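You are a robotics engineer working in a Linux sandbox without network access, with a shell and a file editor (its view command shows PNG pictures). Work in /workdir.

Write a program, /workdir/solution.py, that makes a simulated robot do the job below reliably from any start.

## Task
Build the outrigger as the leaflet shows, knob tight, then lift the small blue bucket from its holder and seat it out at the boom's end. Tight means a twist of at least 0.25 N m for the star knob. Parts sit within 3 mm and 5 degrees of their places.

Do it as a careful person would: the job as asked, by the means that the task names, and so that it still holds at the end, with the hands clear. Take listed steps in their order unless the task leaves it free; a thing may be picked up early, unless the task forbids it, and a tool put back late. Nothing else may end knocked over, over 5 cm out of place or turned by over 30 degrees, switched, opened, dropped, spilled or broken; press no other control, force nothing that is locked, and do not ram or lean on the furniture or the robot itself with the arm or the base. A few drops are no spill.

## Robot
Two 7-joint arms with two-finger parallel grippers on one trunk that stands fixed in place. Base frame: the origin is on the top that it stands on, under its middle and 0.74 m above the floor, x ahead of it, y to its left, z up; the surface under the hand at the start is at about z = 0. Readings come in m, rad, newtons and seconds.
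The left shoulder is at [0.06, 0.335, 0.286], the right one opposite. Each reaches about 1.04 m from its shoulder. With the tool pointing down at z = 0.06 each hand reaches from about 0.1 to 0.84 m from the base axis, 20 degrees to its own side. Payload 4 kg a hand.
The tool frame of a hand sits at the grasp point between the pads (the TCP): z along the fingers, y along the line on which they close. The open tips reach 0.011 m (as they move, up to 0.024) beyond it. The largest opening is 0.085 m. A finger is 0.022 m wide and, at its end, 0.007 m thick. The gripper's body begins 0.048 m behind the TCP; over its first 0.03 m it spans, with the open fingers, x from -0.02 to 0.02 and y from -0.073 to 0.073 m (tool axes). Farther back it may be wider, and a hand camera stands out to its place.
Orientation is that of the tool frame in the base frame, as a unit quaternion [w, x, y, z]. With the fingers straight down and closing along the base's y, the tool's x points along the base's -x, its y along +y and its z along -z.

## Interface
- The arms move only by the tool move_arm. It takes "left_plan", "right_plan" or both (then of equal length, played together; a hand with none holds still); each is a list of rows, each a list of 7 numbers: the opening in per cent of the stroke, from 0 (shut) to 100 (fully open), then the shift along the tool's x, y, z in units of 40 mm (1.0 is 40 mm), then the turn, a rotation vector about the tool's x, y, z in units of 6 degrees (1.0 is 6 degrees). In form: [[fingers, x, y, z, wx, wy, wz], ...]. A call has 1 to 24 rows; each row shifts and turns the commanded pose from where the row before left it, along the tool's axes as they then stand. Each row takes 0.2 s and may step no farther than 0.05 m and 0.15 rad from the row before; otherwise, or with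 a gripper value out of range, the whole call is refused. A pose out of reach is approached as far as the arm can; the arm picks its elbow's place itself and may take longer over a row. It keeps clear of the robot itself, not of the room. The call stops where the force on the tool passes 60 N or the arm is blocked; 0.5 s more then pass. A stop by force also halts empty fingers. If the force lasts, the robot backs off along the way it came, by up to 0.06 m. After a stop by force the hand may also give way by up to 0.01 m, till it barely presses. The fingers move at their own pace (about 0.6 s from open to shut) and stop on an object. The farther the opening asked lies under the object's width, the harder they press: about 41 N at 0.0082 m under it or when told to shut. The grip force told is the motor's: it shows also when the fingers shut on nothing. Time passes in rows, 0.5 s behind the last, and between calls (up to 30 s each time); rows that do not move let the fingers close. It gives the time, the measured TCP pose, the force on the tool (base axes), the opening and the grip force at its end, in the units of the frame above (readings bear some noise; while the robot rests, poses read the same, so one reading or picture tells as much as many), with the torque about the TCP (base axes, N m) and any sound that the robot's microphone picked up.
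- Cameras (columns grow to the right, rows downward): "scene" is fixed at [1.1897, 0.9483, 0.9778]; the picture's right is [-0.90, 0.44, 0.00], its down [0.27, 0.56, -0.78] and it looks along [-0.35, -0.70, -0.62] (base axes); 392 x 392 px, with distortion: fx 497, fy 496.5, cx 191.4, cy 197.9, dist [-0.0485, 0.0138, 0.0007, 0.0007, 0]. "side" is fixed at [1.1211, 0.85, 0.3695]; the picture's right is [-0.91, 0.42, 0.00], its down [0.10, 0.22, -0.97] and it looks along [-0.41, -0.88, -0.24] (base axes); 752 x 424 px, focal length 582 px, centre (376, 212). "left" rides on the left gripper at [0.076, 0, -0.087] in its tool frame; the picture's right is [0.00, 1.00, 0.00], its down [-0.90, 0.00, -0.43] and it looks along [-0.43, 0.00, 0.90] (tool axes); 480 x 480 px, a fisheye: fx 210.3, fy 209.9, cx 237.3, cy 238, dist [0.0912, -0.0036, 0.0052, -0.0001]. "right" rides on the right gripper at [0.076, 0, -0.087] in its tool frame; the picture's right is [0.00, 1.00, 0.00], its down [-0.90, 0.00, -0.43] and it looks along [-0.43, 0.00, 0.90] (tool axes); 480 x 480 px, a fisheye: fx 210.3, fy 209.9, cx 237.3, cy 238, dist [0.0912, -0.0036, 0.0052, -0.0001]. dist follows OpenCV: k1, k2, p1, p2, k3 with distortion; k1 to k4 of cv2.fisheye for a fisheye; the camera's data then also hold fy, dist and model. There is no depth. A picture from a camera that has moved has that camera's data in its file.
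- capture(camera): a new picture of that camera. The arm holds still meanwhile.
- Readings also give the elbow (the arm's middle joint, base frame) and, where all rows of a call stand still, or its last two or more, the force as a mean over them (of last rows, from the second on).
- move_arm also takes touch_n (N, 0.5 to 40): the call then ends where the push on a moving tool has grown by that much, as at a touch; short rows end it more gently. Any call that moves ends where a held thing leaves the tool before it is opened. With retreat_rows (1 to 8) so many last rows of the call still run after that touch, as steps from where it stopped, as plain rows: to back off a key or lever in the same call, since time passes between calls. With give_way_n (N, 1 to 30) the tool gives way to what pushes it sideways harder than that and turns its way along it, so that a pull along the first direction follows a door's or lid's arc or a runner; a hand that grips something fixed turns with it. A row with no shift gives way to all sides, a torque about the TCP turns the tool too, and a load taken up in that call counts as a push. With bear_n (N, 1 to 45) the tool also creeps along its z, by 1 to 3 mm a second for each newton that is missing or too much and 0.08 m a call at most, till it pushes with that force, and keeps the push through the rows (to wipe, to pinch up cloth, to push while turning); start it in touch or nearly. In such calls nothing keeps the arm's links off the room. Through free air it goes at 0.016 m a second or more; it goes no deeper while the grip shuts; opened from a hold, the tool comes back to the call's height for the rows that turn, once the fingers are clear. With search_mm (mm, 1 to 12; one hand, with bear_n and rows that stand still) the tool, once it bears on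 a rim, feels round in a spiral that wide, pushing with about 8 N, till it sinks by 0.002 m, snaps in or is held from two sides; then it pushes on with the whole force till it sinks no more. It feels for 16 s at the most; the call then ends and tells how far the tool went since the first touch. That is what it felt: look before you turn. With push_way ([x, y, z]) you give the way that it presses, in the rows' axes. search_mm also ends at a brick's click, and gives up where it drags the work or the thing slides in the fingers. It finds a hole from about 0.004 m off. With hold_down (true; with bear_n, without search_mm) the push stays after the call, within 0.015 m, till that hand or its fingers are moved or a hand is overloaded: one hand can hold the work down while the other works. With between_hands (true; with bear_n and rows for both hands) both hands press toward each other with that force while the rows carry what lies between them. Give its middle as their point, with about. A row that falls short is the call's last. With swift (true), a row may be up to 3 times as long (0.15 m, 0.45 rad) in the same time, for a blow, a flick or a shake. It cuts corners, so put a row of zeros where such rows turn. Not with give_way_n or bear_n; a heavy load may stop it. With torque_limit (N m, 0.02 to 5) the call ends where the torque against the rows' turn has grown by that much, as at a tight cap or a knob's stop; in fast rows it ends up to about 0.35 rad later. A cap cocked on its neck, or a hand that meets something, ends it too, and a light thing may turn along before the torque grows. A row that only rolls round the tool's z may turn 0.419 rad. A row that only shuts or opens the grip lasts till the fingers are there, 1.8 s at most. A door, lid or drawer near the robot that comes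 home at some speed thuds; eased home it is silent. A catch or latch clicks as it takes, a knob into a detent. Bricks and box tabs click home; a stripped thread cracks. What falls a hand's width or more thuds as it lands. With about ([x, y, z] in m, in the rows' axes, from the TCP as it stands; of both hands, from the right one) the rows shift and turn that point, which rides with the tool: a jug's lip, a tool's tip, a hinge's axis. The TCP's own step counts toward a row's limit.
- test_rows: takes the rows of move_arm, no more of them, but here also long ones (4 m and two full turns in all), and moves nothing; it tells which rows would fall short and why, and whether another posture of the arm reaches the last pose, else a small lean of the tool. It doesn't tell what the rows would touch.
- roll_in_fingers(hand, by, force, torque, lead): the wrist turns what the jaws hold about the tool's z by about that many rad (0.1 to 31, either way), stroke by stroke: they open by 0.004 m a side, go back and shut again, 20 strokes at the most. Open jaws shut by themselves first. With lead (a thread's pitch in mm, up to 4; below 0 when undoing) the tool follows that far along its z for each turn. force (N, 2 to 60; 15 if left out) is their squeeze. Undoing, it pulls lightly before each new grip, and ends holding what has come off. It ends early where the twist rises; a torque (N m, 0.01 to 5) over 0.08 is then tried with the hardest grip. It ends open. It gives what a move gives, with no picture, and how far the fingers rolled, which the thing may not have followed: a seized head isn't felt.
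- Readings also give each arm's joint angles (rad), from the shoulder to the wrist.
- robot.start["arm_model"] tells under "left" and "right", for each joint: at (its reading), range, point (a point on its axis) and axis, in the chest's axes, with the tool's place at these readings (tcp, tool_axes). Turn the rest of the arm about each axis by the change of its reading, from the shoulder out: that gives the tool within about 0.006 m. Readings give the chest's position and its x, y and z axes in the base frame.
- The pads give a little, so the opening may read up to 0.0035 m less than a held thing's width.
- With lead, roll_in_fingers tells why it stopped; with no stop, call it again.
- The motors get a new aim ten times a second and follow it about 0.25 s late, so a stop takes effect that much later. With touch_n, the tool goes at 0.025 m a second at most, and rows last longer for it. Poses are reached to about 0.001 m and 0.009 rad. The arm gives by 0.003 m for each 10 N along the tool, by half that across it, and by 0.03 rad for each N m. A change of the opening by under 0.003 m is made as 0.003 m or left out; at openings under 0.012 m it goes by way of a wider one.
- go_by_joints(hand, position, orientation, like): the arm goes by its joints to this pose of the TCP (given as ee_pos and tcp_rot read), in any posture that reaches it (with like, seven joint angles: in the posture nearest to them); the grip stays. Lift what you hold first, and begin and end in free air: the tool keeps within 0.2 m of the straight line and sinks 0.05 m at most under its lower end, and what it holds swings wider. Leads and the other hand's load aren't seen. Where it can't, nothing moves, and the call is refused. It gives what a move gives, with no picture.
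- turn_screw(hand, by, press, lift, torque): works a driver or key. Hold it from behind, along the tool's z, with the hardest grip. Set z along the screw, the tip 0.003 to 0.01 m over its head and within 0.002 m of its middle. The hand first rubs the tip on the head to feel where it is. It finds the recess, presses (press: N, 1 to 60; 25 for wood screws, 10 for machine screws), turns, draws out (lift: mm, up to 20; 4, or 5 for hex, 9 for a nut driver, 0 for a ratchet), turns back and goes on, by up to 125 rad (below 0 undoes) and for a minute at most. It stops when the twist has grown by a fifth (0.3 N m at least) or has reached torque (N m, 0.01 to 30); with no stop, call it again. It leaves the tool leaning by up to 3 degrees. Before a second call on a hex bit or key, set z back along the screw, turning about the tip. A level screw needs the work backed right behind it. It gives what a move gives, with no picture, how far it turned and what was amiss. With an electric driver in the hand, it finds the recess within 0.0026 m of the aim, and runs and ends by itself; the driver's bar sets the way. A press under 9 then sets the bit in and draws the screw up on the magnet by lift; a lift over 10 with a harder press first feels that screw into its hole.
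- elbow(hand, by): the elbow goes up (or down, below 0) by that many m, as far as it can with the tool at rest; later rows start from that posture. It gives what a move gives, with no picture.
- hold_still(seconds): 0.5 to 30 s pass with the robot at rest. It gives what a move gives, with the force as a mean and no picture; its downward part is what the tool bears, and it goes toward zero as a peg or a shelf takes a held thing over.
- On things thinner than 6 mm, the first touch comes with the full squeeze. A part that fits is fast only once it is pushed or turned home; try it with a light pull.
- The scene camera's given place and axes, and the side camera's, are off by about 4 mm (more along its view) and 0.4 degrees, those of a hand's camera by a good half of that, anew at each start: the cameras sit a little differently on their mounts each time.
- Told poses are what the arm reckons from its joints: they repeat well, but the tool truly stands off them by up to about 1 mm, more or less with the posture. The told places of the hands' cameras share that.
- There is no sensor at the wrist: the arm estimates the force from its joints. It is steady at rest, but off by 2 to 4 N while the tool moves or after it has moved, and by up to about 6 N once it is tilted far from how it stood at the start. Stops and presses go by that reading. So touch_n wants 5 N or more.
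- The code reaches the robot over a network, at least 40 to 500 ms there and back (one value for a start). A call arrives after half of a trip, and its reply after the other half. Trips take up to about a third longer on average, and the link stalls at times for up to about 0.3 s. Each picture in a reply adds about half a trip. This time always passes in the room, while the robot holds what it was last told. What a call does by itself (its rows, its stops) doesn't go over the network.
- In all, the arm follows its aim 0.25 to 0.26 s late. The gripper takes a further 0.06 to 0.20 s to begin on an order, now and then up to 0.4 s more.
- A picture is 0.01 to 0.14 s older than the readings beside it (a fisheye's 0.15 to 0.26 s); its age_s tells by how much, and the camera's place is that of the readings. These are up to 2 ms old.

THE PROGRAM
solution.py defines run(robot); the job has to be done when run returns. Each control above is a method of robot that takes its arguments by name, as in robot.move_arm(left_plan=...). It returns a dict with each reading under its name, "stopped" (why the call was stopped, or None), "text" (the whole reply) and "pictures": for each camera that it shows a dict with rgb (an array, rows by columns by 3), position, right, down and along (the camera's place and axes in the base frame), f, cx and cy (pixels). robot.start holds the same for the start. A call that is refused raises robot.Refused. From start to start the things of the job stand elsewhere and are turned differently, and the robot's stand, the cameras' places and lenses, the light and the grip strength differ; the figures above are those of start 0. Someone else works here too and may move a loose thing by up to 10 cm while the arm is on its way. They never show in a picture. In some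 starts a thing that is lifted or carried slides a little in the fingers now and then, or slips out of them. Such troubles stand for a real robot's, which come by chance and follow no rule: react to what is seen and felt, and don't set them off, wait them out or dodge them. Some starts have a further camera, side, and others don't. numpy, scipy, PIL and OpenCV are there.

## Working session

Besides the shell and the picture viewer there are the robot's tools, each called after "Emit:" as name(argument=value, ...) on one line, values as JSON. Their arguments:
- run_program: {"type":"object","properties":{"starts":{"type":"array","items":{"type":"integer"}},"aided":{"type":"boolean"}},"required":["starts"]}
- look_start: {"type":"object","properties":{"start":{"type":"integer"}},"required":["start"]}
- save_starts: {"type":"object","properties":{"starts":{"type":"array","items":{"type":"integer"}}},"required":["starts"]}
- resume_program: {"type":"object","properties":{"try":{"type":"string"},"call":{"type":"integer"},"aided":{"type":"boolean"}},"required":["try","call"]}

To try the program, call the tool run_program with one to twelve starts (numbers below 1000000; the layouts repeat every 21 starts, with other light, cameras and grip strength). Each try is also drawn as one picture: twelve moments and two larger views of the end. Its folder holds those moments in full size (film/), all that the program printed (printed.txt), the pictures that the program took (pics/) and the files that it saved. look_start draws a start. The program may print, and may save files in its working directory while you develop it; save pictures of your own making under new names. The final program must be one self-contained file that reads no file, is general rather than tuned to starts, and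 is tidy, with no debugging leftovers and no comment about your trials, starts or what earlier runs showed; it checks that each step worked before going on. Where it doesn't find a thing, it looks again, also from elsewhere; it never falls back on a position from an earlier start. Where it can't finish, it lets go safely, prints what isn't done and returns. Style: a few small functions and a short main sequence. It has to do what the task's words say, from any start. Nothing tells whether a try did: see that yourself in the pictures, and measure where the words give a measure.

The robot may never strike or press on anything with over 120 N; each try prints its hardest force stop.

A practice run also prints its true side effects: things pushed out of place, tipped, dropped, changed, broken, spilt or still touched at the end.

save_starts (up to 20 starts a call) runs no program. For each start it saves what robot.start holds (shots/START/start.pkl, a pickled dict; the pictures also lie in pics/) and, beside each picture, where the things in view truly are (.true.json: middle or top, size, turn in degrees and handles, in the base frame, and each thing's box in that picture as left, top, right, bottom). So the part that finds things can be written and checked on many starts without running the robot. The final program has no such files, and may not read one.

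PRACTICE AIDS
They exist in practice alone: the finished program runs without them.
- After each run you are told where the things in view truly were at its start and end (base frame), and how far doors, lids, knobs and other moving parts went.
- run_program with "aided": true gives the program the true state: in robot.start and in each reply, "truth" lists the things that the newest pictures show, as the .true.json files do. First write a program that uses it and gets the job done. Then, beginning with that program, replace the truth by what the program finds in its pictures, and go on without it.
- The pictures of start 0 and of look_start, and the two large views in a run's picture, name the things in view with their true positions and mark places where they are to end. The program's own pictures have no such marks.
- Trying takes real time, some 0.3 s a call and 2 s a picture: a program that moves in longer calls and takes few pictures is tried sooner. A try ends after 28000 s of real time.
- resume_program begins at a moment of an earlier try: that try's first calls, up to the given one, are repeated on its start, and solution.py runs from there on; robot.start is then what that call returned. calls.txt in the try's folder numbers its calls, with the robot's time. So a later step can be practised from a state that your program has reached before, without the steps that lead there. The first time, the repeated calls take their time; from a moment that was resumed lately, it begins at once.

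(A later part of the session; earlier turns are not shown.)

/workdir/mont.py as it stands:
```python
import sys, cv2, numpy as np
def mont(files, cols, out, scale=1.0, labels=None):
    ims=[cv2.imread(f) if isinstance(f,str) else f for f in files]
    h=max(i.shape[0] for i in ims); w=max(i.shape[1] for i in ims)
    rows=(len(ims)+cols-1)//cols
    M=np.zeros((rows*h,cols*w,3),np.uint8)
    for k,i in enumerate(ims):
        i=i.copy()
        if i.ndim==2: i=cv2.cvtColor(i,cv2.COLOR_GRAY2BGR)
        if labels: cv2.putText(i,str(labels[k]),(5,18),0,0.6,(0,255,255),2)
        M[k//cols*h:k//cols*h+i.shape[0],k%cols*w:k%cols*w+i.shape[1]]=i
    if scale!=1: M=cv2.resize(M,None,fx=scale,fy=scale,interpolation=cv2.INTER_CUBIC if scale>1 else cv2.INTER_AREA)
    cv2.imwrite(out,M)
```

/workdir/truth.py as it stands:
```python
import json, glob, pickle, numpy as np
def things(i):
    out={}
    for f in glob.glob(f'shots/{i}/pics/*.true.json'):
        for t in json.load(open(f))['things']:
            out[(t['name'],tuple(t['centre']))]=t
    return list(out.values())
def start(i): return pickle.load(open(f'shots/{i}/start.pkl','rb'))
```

View /workdir/runs/028_start10/film.png

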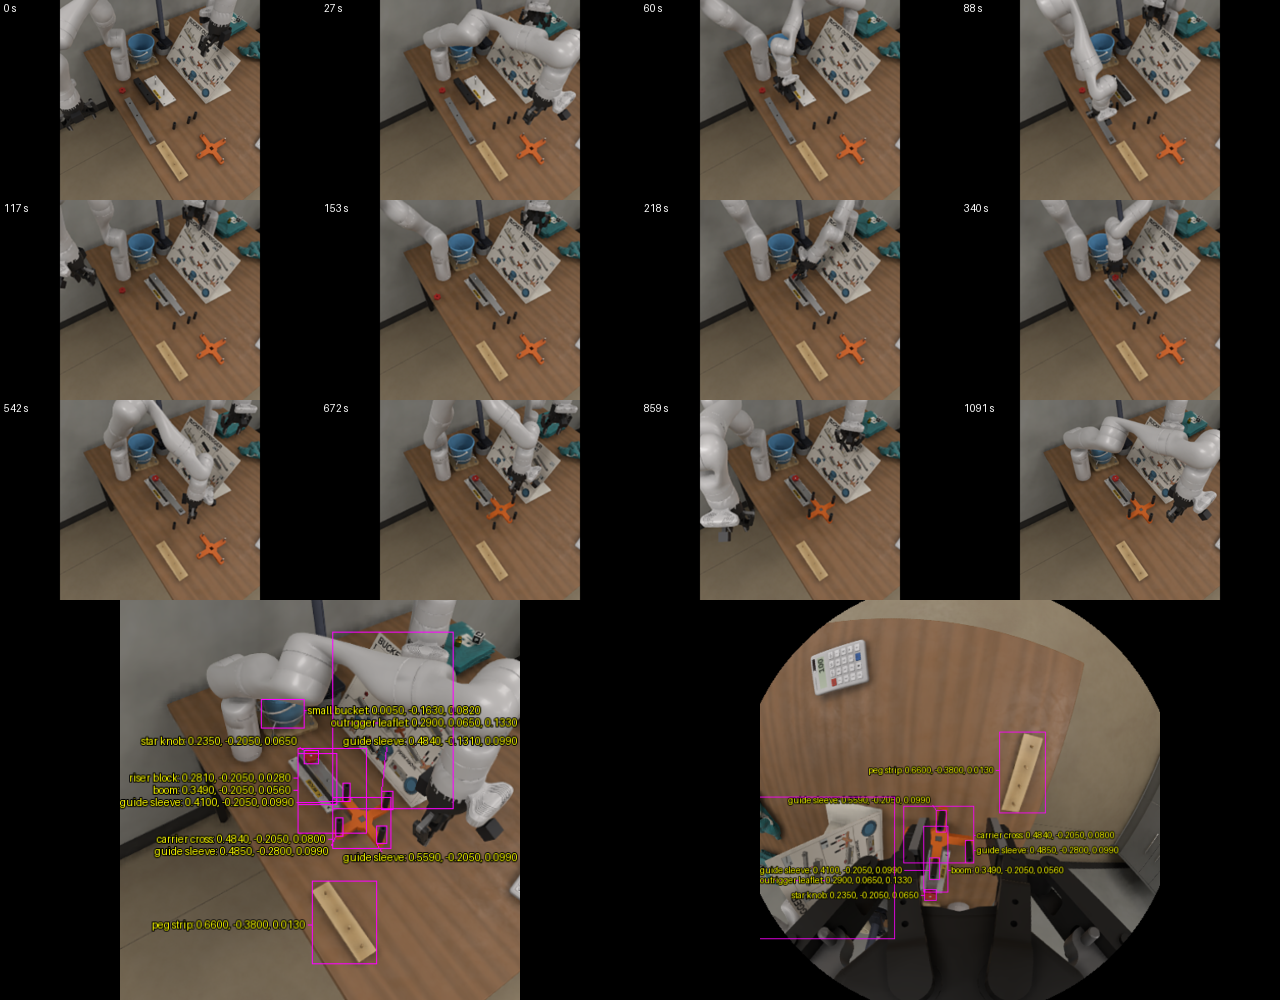

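```bash
cd /workdir && grep -vE "^  #" runs/028_start10/log.txt | cut -c1-220 | head -120; cat dev.py; cat sv.py
```

```text
find_plate [ 281.13 -205.12   -0.1     0.     -0.     -0.17] [1.2s]
refit[1] sleeve share 1.00 moved [-0.4 -0.6  0.   0.  -0.  -0. ] at [245.7 -69.7   0.2  -0.    0.   -0.8] ERR [-0.5  0.1  0. ]
survey 5 views; plate [ 280.61 -205.14   -0.17    0.     -0.      0.2 ]; plate* [0, 0, 0, 0]; leaflet [-303, -364, 0, 5]; bucket [-274, 43, 14, -8]; holder [-274, 43, 0, -8]; strip [379, -176, 0, 0]; cross [438, 19, 0, -
plan_step riser left cost 1.2 pick [-71.42   0.65   0.03  71.22  -0.    -0.  ] place [-65.34   0.59   0.04  65.54  -0.     0.  ] [0.4s]
refit[2] riser share 0.94 moved [-0.7 -0.2 -0.   0.  -0.  -0.2] at [-38.6 -83.4   0.1  -0.    0.   -0.6] ERR [ 0.3  0.3 -0.1]
hold[3] riser moved [-0.3  0.2 -0.2  0.5  0.1  0.2] w 36.0 ERR [ 0.3  0.6 -0.4]
hold[4] riser moved [-0.1  0.1 -0.1  0.1 -0.1  0. ] w 36.0 ERR [-0.3  0.3 -0.7]
refit[5] plate share 1.00 moved [ 0.  -0.2 -0.   0.   0.  -0.1] at [ 0.  -0.2 -0.   0.   0.  -0.1]
refit[6] riser share 0.81 moved [-0.4  0.4 -0.   0.  -0.   0. ] at [-0.4  0.2 12.   0.  -0.  -0.1] ERR [-0.8  0.1 -0.2]
fit_part === riser DONE [-0.4  0.2 12.   0.  -0.  -0.1] [27.5s]
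plan_step boom right cost 1.2 pick [-10.06   0.42   0.03   7.74  15.    -0.  ] place [ 18.37   0.4    0.07 -18.17  15.     0.  ] [0.3s]
refit[7] boom share 1.00 moved [-0.4 -1.2  0.   0.  -0.  -0.4] at [ 107.7 -196.8    0.2   -0.     0.    -2.9] ERR [-0.1 -0.5 -0.5]
hold[8] boom moved [-0.2  0.1 -0.3  0.2  0.3  0.1] w 34.0 ERR [ 0.  -0.2 -0.3]
hold[9] boom moved [-0.   0.   0.   0.1  0.  -0. ] w 34.0 ERR [-0.1 -0.2  0.3]
refit[10] plate share 1.00 moved [-0.5 -0.1  0.   0.   0.  -0.2] at [-0.5 -0.1  0.   0.   0.  -0.2]
refit[11] boom share 0.61 moved [-3.8  0.4  0.  -0.   0.   0.6] at [65.7  0.  44.   0.   0.   0.4] ERR [-3.7  0.1 -1.7]
fit_part === boom DONE [65.7  0.  44.   0.   0.   0.4] [25.9s]
plan_step knob left cost 1.1 pick [-72.83   0.69   0.03 -75.44 -20.    -0.  ] place [-71.11   0.45   0.09  -3.69 -20.     0.  ] [0.2s]
refit[12] knob share 0.00 moved [ 0.  -0.1 -0.   0.   0.   0. ] at [-110.5 -186.7    0.2   -0.     0.    -8.5] ERR [-24.1  44.8  -0. ]
fit_part TROUBLE the knob is not where it was
refit[13] knob share 0.33 moved [-0.1 -0.3  0.   0.  -0.  -0. ] at [-45.1  -0.3  63.3   0.   -0.   -0. ] ERR [ 41.3 231.3  63.1]
survey 5 views; plate [ 280.61 -205.14   -0.17    0.     -0.      0.2 ]; plate* [0, 0, 0, 0]; boom* [66, 0, 44, 0]; riser* [0, 0, 12, 0]; leaflet [10, 271, 0, -2]; bucket [-274, 42, 14, -8]; holder [-274, 42, 0, -8]; str
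plan_step knob left cost 1.3 pick [-70.96   0.66   0.03 -48.42 -30.     0.  ] place [-57.87   0.46   0.09 -56.93 -30.     0.  ] [0.2s]
refit[14] knob share 0.61 moved [-0.9 -0.5  0.   0.  -0.  -2.9] at [ -86.2 -231.3    0.2   -0.     0.   -12.5] ERR [0.2 0.2 0. ]
hold[15] knob moved [ 0.  -0.1  0.9 -0.1  0.  -0. ] w 39.3 ERR [-0.2 -0.   1.2]
hold[16] knob moved [ 0.1  0.5 -0.6  0.8 -0.3 -0. ] w 39.3 ERR [-0.2 -0.   0.1]
refit[17] plate share 0.93 moved [-0.1 -0.5 -0.   0.   0.  -0.1] at [-0.1 -0.5 -0.   0.   0.  -0.1]
hold[18] knob moved [ 0.2  0.6 -1.3  1.  -0.4 -0.1] w 38.9 ERR [ 0.7  0.4 -0.9]
refit[19] plate share 0.94 moved [ 0.4  0.  -0.   0.  -0.  -0.2] at [ 0.4  0.  -0.   0.  -0.  -0.2]
refit[20] knob share 1.00 moved [-0.3  0.4  0.   0.   0.  -3. ] at [-44.9   0.6  63.3   0.    0.   -8.2] ERR [ 0.7  0.3 -2.9]
fit_part === knob DONE [-44.9   0.6  63.3   0.    0.   -8.2] [100.9s]
tighten === DONE [155.1s]
refit[21] sleeve share 1.00 moved [-0.  -0.5 -0.  -0.   0.   0. ] at [259.4  12.7   0.2  -0.    0.   -0.8] ERR [-0.1 -0.5 -0. ]
hold[22] sleeve moved [-0.3 -0.3 -0.2 -0.3  0.2  0. ] w 15.8 ERR [-0.2 -0.5  0.3]
hold[23] sleeve moved [-2.3 -2.9 -9.1  4.2 -3.5 -0. ] w 15.5 ERR [-6.8  0.6 -9.3]
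refit[24] sleeve share 1.00 moved [ 4.4  4.3 -0.   0.   0.   0. ] at [337.3 -55.6   0.2  -0.    0.  -50.2] ERR [ 0.1  0.4 -0. ]
set_aside TROUBLE the sleeve did not go onto its seat
fit_part TROUBLE the sleeve did not go onto its seat
refit[25] cross share 0.11 moved [ 3.2 -1.2 -0.   0.   0.   0.1] at [204.   -0.3  56.    0.    0.    0.4] ERR [-233.5  -18.9   55.8]
survey 5 views; plate [ 280.61 -205.14   -0.17    0.     -0.      0.2 ]; plate* [0, 0, 0, 0]; boom* [66, 0, 44, 0]; riser* [0, 0, 12, 0]; knob* [-45, 1, 56, -8]; leaflet [10, 272, 0, -2]; bucket [-274, 43, 14, -8]; holde
plan_step cross right cost 0.1 pick [ 13.48   0.63   0.03 -15.65  -0.     0.  ] place [10.93  0.43  0.08 79.63 -0.   -0.  ] [0.0s]
refit[26] cross share 0.83 moved [ 0.5  0.2 -0.   0.   0.   0.2] at [437.5  19.    0.2   0.    0.   -2.2] ERR [ 0.   0.4 -0. ]
hold[27] cross moved [-0.3  0.1 -0.7  0.1  0.3  0.1] w 24.1 ERR [-0.1  0.2 -0.8]
hold[28] cross moved [-0.6 -0.1 -3.5 -0.2  3.7 -0.1] w 24.1 ERR [-0.2  0.1 -0.8]
refit[29] boom share 0.73 moved [ 3.  -0.3 -0.   0.  -0.  -0.6] at [68.7 -0.2 44.   0.   0.  -0.2] ERR [ 0.4 -0.1  0.3]
refit[30] cross share 0.92 moved [ 0.5 -0.2 -0.  -0.   0.   0.3] at [204.   -0.2  56.   -0.    0.   90.1] ERR [ 0.6  0.3 -0.2]
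fit_part === cross DONE [204.   -0.2  56.   -0.    0.   90.1] [22.6s]
plan_step sleeve right cost 0.0 pick [ 7.17  0.56  0.06  1.96  0.   -0.  ] place [25.19  0.47  0.13 -4.93 -0.   -0.  ] [0.7s]
refit[31] sleeve share 1.00 moved [ 0.7  0.3 -0.   0.   0.   0. ] at [337.5 -55.6   0.2  -0.    0.   -1. ] ERR [ 0.3  0.5 -0. ]
hold[32] sleeve moved [-0.8 -0.2  0.1 -0.2  0.8 -0. ] w 15.5 ERR [0.2 0.5 0.3]
hold[33] sleeve moved [ 0.2 -0.   0.1 -0.  -0.1 -0. ] w 15.5 ERR [0.5 0.2 0.2]
refit[34] cross share 0.87 moved [ 0.7  0.5 -0.  -0.  -0.  -0. ] at [203.5   0.5  56.   -0.    0.   90. ] ERR [ 0.1  1.1 -0.2]
refit[35] sleeve share 1.00 moved [-0.2 -0.8 -0.  -0.   0.  -0.6] at [203.4  73.9  70.   -0.    0.    9.4] ERR [-0.3  0.4 -0.2]
fit_part === sleeve DONE [203.4  73.9  70.   -0.    0.    9.4] [21.7s]
plan_step sleeve right cost 0.0 pick [ 6.88  0.47  0.06 -7.31 -0.   -0.  ] place [19.64  0.37  0.13  0.62 -0.   -0.  ] [0.6s]
refit[36] sleeve share 1.00 moved [-0.2 -0.2 -0.  -0.   0.   0. ] at [246.1 -69.6   0.2  -0.    0.   -0.6] ERR [-0.1  0.1 -0. ]
hold[37] sleeve moved [-0.1  0.2 -0.2  0.1  0.1 -0. ] w 15.8 ERR [-0.1  0.2 -0.4]
hold[38] sleeve moved [-0.   0.  -0.1  0.   0.  -0. ] w 15.8 ERR [ 0.3 -0.  -0. ]
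refit[39] cross share 0.91 moved [-0.2  0.6 -0.  -0.   0.  -0. ] at [203.4  -0.4  56.   -0.    0.   90. ] ERR [ 0.   0.1 -0.2]
refit[40] sleeve share 1.00 moved [-0.3 -0.5 -0.  -0.   0.   0.5] at [129.1  -1.1  70.   -0.    0.   20.6] ERR [-0.3  0.2 -0.2]
fit_part === sleeve DONE [129.1  -1.1  70.   -0.    0.   20.6] [22.6s]
plan_step sleeve right cost 0.3 pick [ 21.1    0.51   0.06 -30.94   0.    -0.  ] place [ 6.86  0.43  0.13  3.39 -0.   -0.  ] [0.6s]
refit[41] sleeve share 0.97 moved [ 0.3  0.2 -0.   0.  -0.   0.3] at [254.6  57.6   0.2  -0.    0.    0.2] ERR [ 0.   0.4 -0. ]
hold[42] sleeve moved [-0.6  0.1 -0.6  0.1  0.5  0. ] w 15.5 ERR [ 0.3  0.7 -1.1]
hold[43] sleeve moved [ 0.1 -0.1  0.1 -0.1 -0.1  0. ] w 15.5 ERR [-0.4 -0.3 -0.8]
refit[44] cross share 0.84 moved [-0.6  0.7  0.   0.  -0.   0.3] at [203.3  -0.9  56.    0.    0.   90.4] ERR [-0.1 -0.3 -0.2]
refit[45] sleeve share 1.00 moved [ 0.2  0.  -0.  -0.   0.   0.1] at [204.  -75.   70.    0.    0.   20.4] ERR [-0.2 -0.4 -0.2]
fit_part === sleeve DONE [204.  -75.   70.    0.    0.   20.4] [25.1s]
plan_step sleeve left cost 0.7 pick [-62.69   0.64   0.06   3.09 -10.     0.  ] place [-46.74   0.67   0.13  -3.   -10.     0.  ] [0.2s]
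refit[46] sleeve share 0.97 moved [-0.1 -0.2  0.  -0.   0.  -0.3] at [ 98.9 -78.3   0.2  -0.    0.   -0.1] ERR [ 0.8 -0.1 -0. ]
hold[47] sleeve moved [-0.2 -0.   0.1 -0.   0.1 -0. ] w 15.8 ERR [-0.  -0.1  0.2]
hold[48] sleeve moved [-0.1  0.2 -0.1  0.1  0.1 -0. ] w 15.8 ERR [ 0.2 -0.2 -0.1]
refit[49] cross share 0.85 moved [-0.1 -0.5  0.  -0.  -0.   0.3] at [204.5  -0.3  56.    0.    0.   90.4] ERR [ 1.1  0.3 -0.2]
refit[50] sleeve share 1.00 moved [-0.7 -0.4  0.   0.   0.   0.3] at [278.1  -0.3  70.   -0.    0.   10.7] ERR [-0.3  0.6 -0.2]
fit_part === sleeve DONE [278.1  -0.3  70.   -0.    0.   10.7] [24.2s]
plan_step bucket right cost 2.9 pick [121.86   0.28   0.15 110.4    0.     8.5 ] place [  30.18    0.37    0.2  -149.98    0.      8.5 ] [0.3s]
fit_part TROUBLE there is no clear way for the right arm
refit[51] bucket share 0.01 moved [ 0.3  0.2 -0.  -0.   0.   0. ] at [203.8   0.1  70.   -0.    0.   90.1] ERR [479.2 -43.   55.8]
survey 5 views; plate [ 280.61 -205.14   -0.17    0.     -0.      0.2 ]; plate* [0, 0, 0, 0]; boom* [66, 0, 44, 0]; riser* [0, 0, 12, 0]; knob* [-45, 1, 56, -8]; cross* [204, 0, 56, 90]; sleeve* [278, 0, 70, 11]; sleeve*
plan_step bucket right cost 2.8 pick [121.82   0.28   0.15 110.41   0.     8.5 ] place [  30.18    0.37    0.2  -149.98    0.      8.5 ] [0.3s]
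fit_part TROUBLE there is no clear way for the right arm
refit[52] bucket share 0.01 moved [-0.4 -0.3  0.   0.  -0.  -0. ] at [204.3  -0.7  70.   -0.    0.   90.1] ERR [479.7 -43.8  55.8]
survey 5 views; plate [ 280.61 -205.14   -0.17    0.     -0.      0.2 ]; plate* [0, 0, 0, 0]; boom* [66, 0, 44, 0]; riser* [0, 0, 12, 0]; knob* [-45, 1, 56, -8]; cross* [204, 0, 56, 90]; sleeve* [278, 0, 70, 11]; sleeve*
plan_step bucket right cost 2.8 pick [121.76   0.28   0.15 110.22   0.     8.5 ] place [  30.18    0.37    0.2  -149.98    0.      8.5 ] [0.3s]
fit_part TROUBLE there is no clear way for the right arm
refit[53] bucket share 0.01 moved [ 0.4  0.3 -0.  -0.   0.   0. ] at [203.7   0.1  70.   -0.    0.   90.1] ERR [479.2 -43.   55.8]
survey 5 views; plate [ 280.61 -205.14   -0.17    0.     -0.      0.2 ]; plate* [0, 0, 0, 0]; boom* [66, 0, 44, 0]; riser* [0, 0, 12, 0]; knob* [-45, 1, 56, -8]; cross* [204, 0, 56, 90]; sleeve* [278, 0, 70, 11]; sleeve*
plan_step bucket right cost 2.9 pick [121.98   0.28   0.15 110.76  -0.     8.5 ] place [  30.18    0.37    0.2  -149.98    0.      8.5 ] [0.2s]
fit_part TROUBLE there is no clear way for the right arm
refit[54] bucket share 0.01 moved [-0.1 -0.1  0.   0.  -0.  -0. ] at [204.1  -0.4  70.   -0.    0.   90.1] ERR [479.5 -43.4  55.8]
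survey 5 views; plate [ 280.61 -205.14   -0.17    0.     -0.      0.2 ]; plate* [0, 0, 0, 0]; boom* [66, 0, 44, 0]; riser* [0, 0, 12, 0]; knob* [-45, 1, 56, -8]; cross* [204, 0, 56, 90]; sleeve* [278, 0, 70, 11]; sleeve*
plan_step bucket right cost 2.9 pick [121.87   0.28   0.15 110.38  -0.     8.5 ] place [  30.18    0.37    0.2  -149.98    0.      8.5 ] [0.2s]
fit_part TROUBLE there is no clear way for the right arm
refit[55] bucket share 0.01 moved [ 0.3  0.2 -0.  -0.   0.   0. ] at [203.8   0.   70.   -0.    0.   90.1] ERR [479.2 -43.1  55.8]
survey 5 views; plate [ 280.61 -205.14   -0.17    0.     -0.      0.2 ]; plate* [0, 0, 0, 0]; boom* [66, 0, 44, 0]; riser* [0, 0, 12, 0]; knob* [-45, 1, 56, -8]; cross* [204, 0, 56, 90]; sleeve* [278, 0, 70, 11]; sleeve*
plan_step bucket right cost 2.8 pick [121.81   0.28   0.15 110.37   0.     8.5 ] place [  30.18    0.37    0.2  -149.98    0.      8.5 ] [0.2s]
fit_part TROUBLE there is no clear way for the right arm
END calls 301 t 1091 wall 919
import pickle, sys, time, glob, os, collections
for f in sorted(glob.glob('/workdir/src/[a-z]_*.py')): exec(compile(open(f).read(), f, 'exec'))
np.set_printoptions(precision=2,suppress=True,linewidth=200)
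sys.path.insert(0,'/workdir')
from mont import mont
def draw(view, items, scale=3, crop=None, gamma=0.8):
    im=(255*(view.picture['rgb'][...,::-1]/255.)**gamma).astype(np.uint8)
    im=im.copy(); edge=cv2.morphologyEx((view.clear>0).astype(np.uint8),cv2.MORPH_GRADIENT,np.ones((2,2)))>0
    im[edge]=(im[edge]*0.5+[100,0,100]).astype(np.uint8)
    im=cv2.resize(im,None,fx=scale,fy=scale,interpolation=cv2.INTER_CUBIC)
    for shape,pose in items:
        if isinstance(shape,str): shape=SHAPES[shape]
        pts=shape.outline(apply(inv(pose),view.pose[:3,3]))[0].mean(1) if shape.edges else shape.skin
        for p in view.pixels(apply(pose,pts)):
            cv2.circle(im,tuple(np.round(((p+.5)*scale-.5)*8).clip(-1e5,1e5).astype(int).tolist()),8 if scale>1 else 2,(0,255,0),-1,cv2.LINE_AA,3)
    if crop: im=im[crop[1]*scale:crop[3]*scale,crop[0]*scale:crop[2]*scale]
    return im
def mm(d): return np.r_[d[:3]*1000,np.degrees(d[3:])]
def P(T): return mm(difference(np.eye(4),T))
def load(f):
    d=pickle.load(open(f,'rb')); v=View(d['pic'],d['tool']@d['mount']).behind([apply(d['tool'],p) for p in gripper_pieces(d['width'])]); v.d=d; return v
from dev import *
from truth import *
PL=pickle.load(open('/workdir/plates.pkl','rb'))
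def survey(i,run='018'):
    first,S=pickle.load(open(f'/workdir/runs/{run}_start{i}/survey.pkl','rb'))
    def mk(p,T,c):
        v=View(p,T); v.clear=np.float32(c); return v
    return [mk(*x) for x in first],[mk(*x) for x in S]
NAME={'riser block':'riser','boom':'boom','carrier cross':'cross','small bucket':'bucket','guide sleeve':'sleeve','star knob':'knob','outrigger leaflet':'leaflet','peg strip':'strip','small bucket holder':'holder'}
def true_things(i):
    out=[]
    for t in things(i):
        if t['name'] in NAME:
            n=NAME[t['name']]; T=frame(*t['centre'][:2],t['foot_top_z'][0],t['yaw'])
            if n=='sleeve' and t['centre'][2]<.02: T=T@frame(yaw=90)@LYING
            out.append(Thing(n,T))
    return out
```

```bash
cd /workdir && ls runs/028_start13 | grep -v "^fit\|^hold" ; ls runs/028_start13/pics | tail -8; ls runs/028_start13/film | tail; python3 -c "
import cv2,numpy as np
a=cv2.imread('runs/028_start10/fit11_boom.jpg'); b=cv2.imread('runs/028_start10/fit23_hold_sleeve.jpg')
cv2.imwrite('v/a.png',np.hstack([a[100:860,200:760],b[200:960,200:760]]))"
```

```text
calls.txt
film
film.png
log.txt
pics
printed.txt
solution.py
survey01.pkl
194_right.json
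194_right.png
199_right.json
199_right.png
204_right.json
204_right.png
210_right.json
210_right.png
02_50s.png
03_74s.png
04_94s.png
05_122s.png
06_150s.png
07_236s.png
08_381s.png
09_449s.png
10_530s.png
11_618s.png
```

View /workdir/v/a.png

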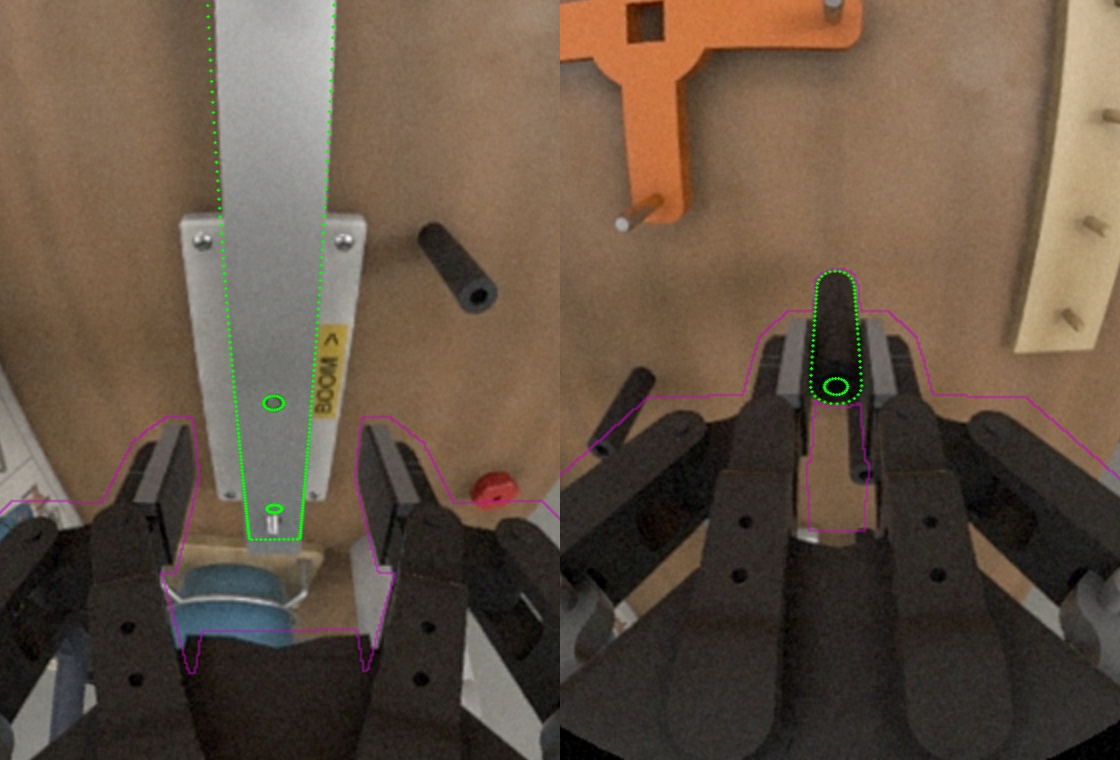

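```bash
cd /workdir && awk '/hold\[8\]/,/plan_step knob/' runs/028_start10/log.txt | cut -c1-200 | head -30; echo; grep -hE "refit\[[0-9]+\] boom .* 44\. " runs/02[6-8]_start*/log.txt | cut -c1-150; cat t28.py
```

```text
hold[8] boom moved [-0.2  0.1 -0.3  0.2  0.3  0.1] w 34.0 ERR [ 0.  -0.2 -0.3]
  #42 t101 move_arm {'right_plan': 18} p[ 358.8 -205.3  131. ] F[-0.7 -0.7 -1.9] w34.0  
hold[9] boom moved [-0.   0.   0.   0.1  0.  -0. ] w 34.0 ERR [-0.1 -0.2  0.3]
refit[10] plate share 1.00 moved [-0.5 -0.1  0.   0.   0.  -0.2] at [-0.5 -0.1  0.   0.   0.  -0.2]
  #44 t103 move_arm {'right_plan': 7, 'touch_n': 12} p[ 356.9 -205.2  112. ] F[-0.6 -0.8 -3.3] w34.0  
  #45 t106 move_arm {'right_plan': 9, 'touch_n': 8} p[ 357.2 -205.1   72.8] F[-0.8  0.1 -0.5] w34.0 stopped in row 7 (right hand): TOUCH 
  #46 t108 move_arm {'right_plan': 4} p[ 357.2 -205.1   72.8] F[-1.2  0.3  1.7] w52.5  
  #47 t110 move_arm {'right_plan': 7} p[ 357.3 -205.4   97.2] F[ 0.1 -0.3  0.8] w52.5  
  #48 t112 move_arm {'right_plan': 8} p[ 357.1 -205.3  127. ] F[ 1.1 -0.4  0.3] w52.5  
refit[11] boom share 0.61 moved [-3.8  0.4  0.  -0.   0.   0.6] at [65.7  0.  44.   0.   0.   0.4] ERR [-3.7  0.1 -1.7]
fit_part === boom DONE [65.7  0.  44.   0.   0.   0.4] [25.9s]
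plan_step knob left cost 1.1 pick [-72.83   0.69   0.03 -75.44 -20.    -0.  ] place [-71.11   0.45   0.09  -3.69 -20.     0.  ] [0.2s]

refit[14] boom share 0.80 moved [-0.7 -0.8 -0.   0.  -0.   0.1] at [70.1 -0.3 44.  -0.  -0.  -0.1] ERR [ 0.8  1.  -0.6]
refit[23] boom share 0.71 moved [-1.1 -0.2  0.   0.   0.   0.2] at [69.  -0.5 44.  -0.  -0.   0.1] ERR [-0.3  0.8 -0.6]
refit[14] boom share 0.88 moved [-0.6 -0.7 -0.   0.  -0.  -0. ] at [69.7  0.4 44.   0.  -0.  -0.2] ERR [-0.   0.2 -0.7]
refit[23] boom share 0.56 moved [-0.  -0.4  0.   0.  -0.   0.3] at [69.7  0.1 44.   0.  -0.   0.1] ERR [-0.  -0.1  0.3]
refit[10] boom share 0.77 moved [-0.2  0.2 -0.   0.  -0.   0. ] at [69.8 -0.  44.   0.  -0.   0. ] ERR [ 0.5  0.3 -0.7]
refit[23] boom share 0.75 moved [-1.1 -0.5  0.   0.   0.   0.1] at [68.6 -0.6 44.   0.  -0.   0.1] ERR [-0.6 -0.2  0.4]
refit[12] boom share 0.81 moved [-1.7 -0.8 -0.  -0.  -0.  -0.7] at [69.1 -0.2 44.   0.   0.  -0.6] ERR [-0.4  0.  -0.6]
refit[21] boom share 0.69 moved [ 0.1 -0.7  0.   0.  -0.  -0. ] at [69.2 -0.9 44.   0.   0.  -0.6] ERR [-0.4 -0.7  0.4]
refit[10] boom share 0.88 moved [ 0.1 -0.8 -0.   0.  -0.  -0. ] at [69.9 -0.5 44.  -0.  -0.  -0.2] ERR [ 1.1  0.1 -0.7]
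refit[14] boom share 0.88 moved [-0.5  0.2 -0.   0.  -0.   0.2] at [69.5 -0.2 44.   0.  -0.   0.2] ERR [ 0.8  0.5 -0.5]
refit[23] boom share 0.67 moved [-0.8  0.1  0.   0.   0.   0.1] at [68.7 -0.2 44.   0.  -0.   0.3] ERR [-0.   0.6  0.5]
refit[11] boom share 0.61 moved [-3.8  0.4  0.  -0.   0.   0.6] at [65.7  0.  44.   0.   0.   0.4] ERR [-3.7  0.1 -1.7]
refit[29] boom share 0.73 moved [ 3.  -0.3 -0.   0.  -0.  -0.6] at [68.7 -0.2 44.   0.   0.  -0.2] ERR [ 0.4 -0.1  0.3]
refit[14] boom share 0.86 moved [-0.4 -0.9 -0.   0.   0.   0.2] at [69.9 -0.5 44.   0.   0.   0.2] ERR [ 0.8 -0.9 -0.7]
refit[23] boom share 0.68 moved [-0.6  0.9  0.   0.   0.  -0.1] at [69.4  0.5 44.   0.   0.   0.1] ERR [ 0.3 -0.   0.3]
refit[14] boom share 0.87 moved [-0.3 -0.9 -0.  -0.  -0.  -0.2] at [70.6 -0.5 44.  -0.  -0.  -0.3] ERR [ 0.6 -0.1 -0.7]
refit[23] boom share 0.61 moved [-1.2  0.4  0.   0.   0.   0.1] at [69.4 -0.  44.   0.  -0.  -0.2] ERR [-0.7  0.3  0.4]
refit[10] boom share 0.87 moved [ 0.3  0.8 -0.  -0.   0.   0.6] at [69.4  1.2 44.  -0.   0.   0.4] ERR [ 0.3 -0.7 -0.6]
refit[23] boom share 0.67 moved [ 0.3  0.7  0.  -0.   0.   0.2] at [69.7  1.9 44.  -0.   0.   0.6] ERR [0.5 0.  0.4]
refit[10] boom share 0.77 moved [ 0.8 -0.1 -0.   0.  -0.   0.1] at [70.3 -0.1 44.   0.  -0.   0.1] ERR [ 1.  -0.7 -0.7]
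refit[22] boom share 0.79 moved [-1.1  0.9  0.   0.  -0.   0. ] at [69.2  0.8 44.   0.  -0.   0.1] ERR [-0.1  0.2 -0.7]
refit[18] boom share 0.88 moved [ 0.2 -0.6  0.  -0.   0.  -0.1] at [70.1  0.3 44.   0.   0.  -0.2] ERR [-0.4  0.4 -0.6]
refit[27] boom share 0.61 moved [-0.5 -0.4  0.   0.   0.   0.2] at [69.6 -0.1 44.   0.   0.  -0. ] ERR [-1.  -0.1  0.4]
from t27 import *
def old(view,shape,name,tool,held):
    small=name in('sleeve','knob')
    spread = (0.002, 0.0002, 0.003, 0.003, 0.02, 0.003) if small else (0.002, 0.0005, 0.002, 0.03, 0.04, 0.01)
    outline=Held(shape,held); t,share=fit([view],outline,tool,spread)
    if share<.7:
        slides = itertools.product((-0.006, 0, 0.006), (0, 0.006, 0.012), (-10, -5, 0, 5, 10))
        t,share=max((t,share+.1),best_fit([view],outline,[tool@frame(x,0,z,pitch=p) for x,z,p in slides],spread),key=lambda f:f[1])
    return inv(tool)@t@held,share
def new(view,shape,name,tool,held,tight=1e-4,bonus=.1,thr=.7):
    small=name in('sleeve','knob')
    pads=tool@frame(pitch=np.degrees(np.arctan2(-tool[2,0],-tool[2,2])))
    outline=Held(shape,inv(pads)@tool@held)
    spread=np.array((0.002, 0.0002, 0.003, 0.003, 0.02, 0.003) if small else (0.002, 0.0005, 0.002, 0.03, 0.04, 0.01))
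    t,share=fit([view],outline,pads,[tight,*spread[1:]])
    t,share=max((t,share+.05),fit([view],outline,pads,spread),key=lambda f:f[1])
    if share<thr:
        slides = itertools.product((-0.006, 0, 0.006), (0, 0.006, 0.012), (-10, -5, 0, 5, 10))
        t,share=max((t,share+bonus),best_fit([view],outline,[pads@frame(x,0,z,pitch=p) for x,z,p in slides],spread),key=lambda f:f[1])
    return inv(tool)@t@outline.held,share
def cases():
    last=None
    for h in holds('runs/026*'):
        first=last is None or last['d']!=h['d'] or not np.allclose(last['held'],h['before'])
        if first: ref=h['before']
        last=h; h['ref']=ref
        h['view']=View(h['pic'],h['pose']).behind([apply(h['tool'],p) for p in gripper_pieces(h['w'])])
        yield h
if __name__=='__main__':
  C=list(cases()); sl=[h for h in C if h['name']=='sleeve'][::5]; C=[h for h in C if h['name']!='sleeve' and not(h['k']==10 and h['name']=='boom')]+sl
  for slide in eval(sys.argv[1]):
    for name in H:
        out=[]
        for f in (old,new):
            E=[];S=[]
            for h in C:
                if h['name']!=name: continue
                tool=h['tool']; pads=tool@frame(pitch=np.degrees(np.arctan2(-tool[2,0],-tool[2,2])))
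                start=inv(tool)@pads@inv(frame(slide[0]/1000,0,slide[1]/1000,pitch=slide[2]))@inv(pads)@tool@h['ref']
                held,share=f(h['view'],SHAPES[name],name,tool,start)
                E.append(apply(tool@held,np.array([0,0,H[name]]))-h['true']); S.append(share)
            E=np.array(E)*1000; xy=length(E[:,:2]); out.append(f'xy {np.median(xy):.1f}/{xy.max():.1f} z {np.median(abs(E[:,2])):.1f}/{abs(E[:,2]).max():.1f} share {np.min(S):.2f}/{np.median(S):.2f}')
        print(slide,f'{name:7s}',' || '.join(out),flush=True)
```

```bash
cd /workdir && cat truth.py | head -40; for s in 9 10 11 12 13 14; do grep -E "refit\[[0-9]+\] (cross|sleeve) .* (56|70)\. " runs/028_start$s/log.txt | grep -v "share 0\.[0-3]" | sed -n '1p' | cut -c1-150; done
```

```text
import json, glob, pickle, numpy as np
def things(i):
    out={}
    for f in glob.glob(f'shots/{i}/pics/*.true.json'):
        for t in json.load(open(f))['things']:
            out[(t['name'],tuple(t['centre']))]=t
    return list(out.values())
def start(i): return pickle.load(open(f'shots/{i}/start.pkl','rb'))
refit[28] cross share 0.92 moved [-0.2  0.6  0.  -0.   0.  -0.2] at [205.2   0.   56.   -0.    0.  -90.2] ERR [ 0.3  0.1 -0.1]
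refit[30] cross share 0.92 moved [ 0.5 -0.2 -0.  -0.   0.   0.3] at [204.   -0.2  56.   -0.    0.   90.1] ERR [ 0.6  0.3 -0.2]
refit[24] cross share 0.93 moved [ 0.2  0.  -0.  -0.  -0.  -0.3] at [204.2   0.8  56.    0.   -0.  179.8] ERR [-0.7  0.  -0.2]
refit[24] cross share 0.89 moved [-0.2  0.7 -0.   0.   0.  -0.2] at [205.1  -0.3  56.    0.   -0.  -90.4] ERR [ 0.   0.8 -0.1]
refit[24] cross share 0.90 moved [ 0.1 -0.2 -0.   0.  -0.   0.2] at [204.8   3.1  56.    0.    0.    0.8] ERR [ 0.7  0.3 -0.1]
refit[23] cross share 0.92 moved [ 0.7  0.3 -0.   0.   0.   0.2] at [204.6   0.3  56.    0.   -0.  -89.7] ERR [ 0.2  0.4 -0.2]
```

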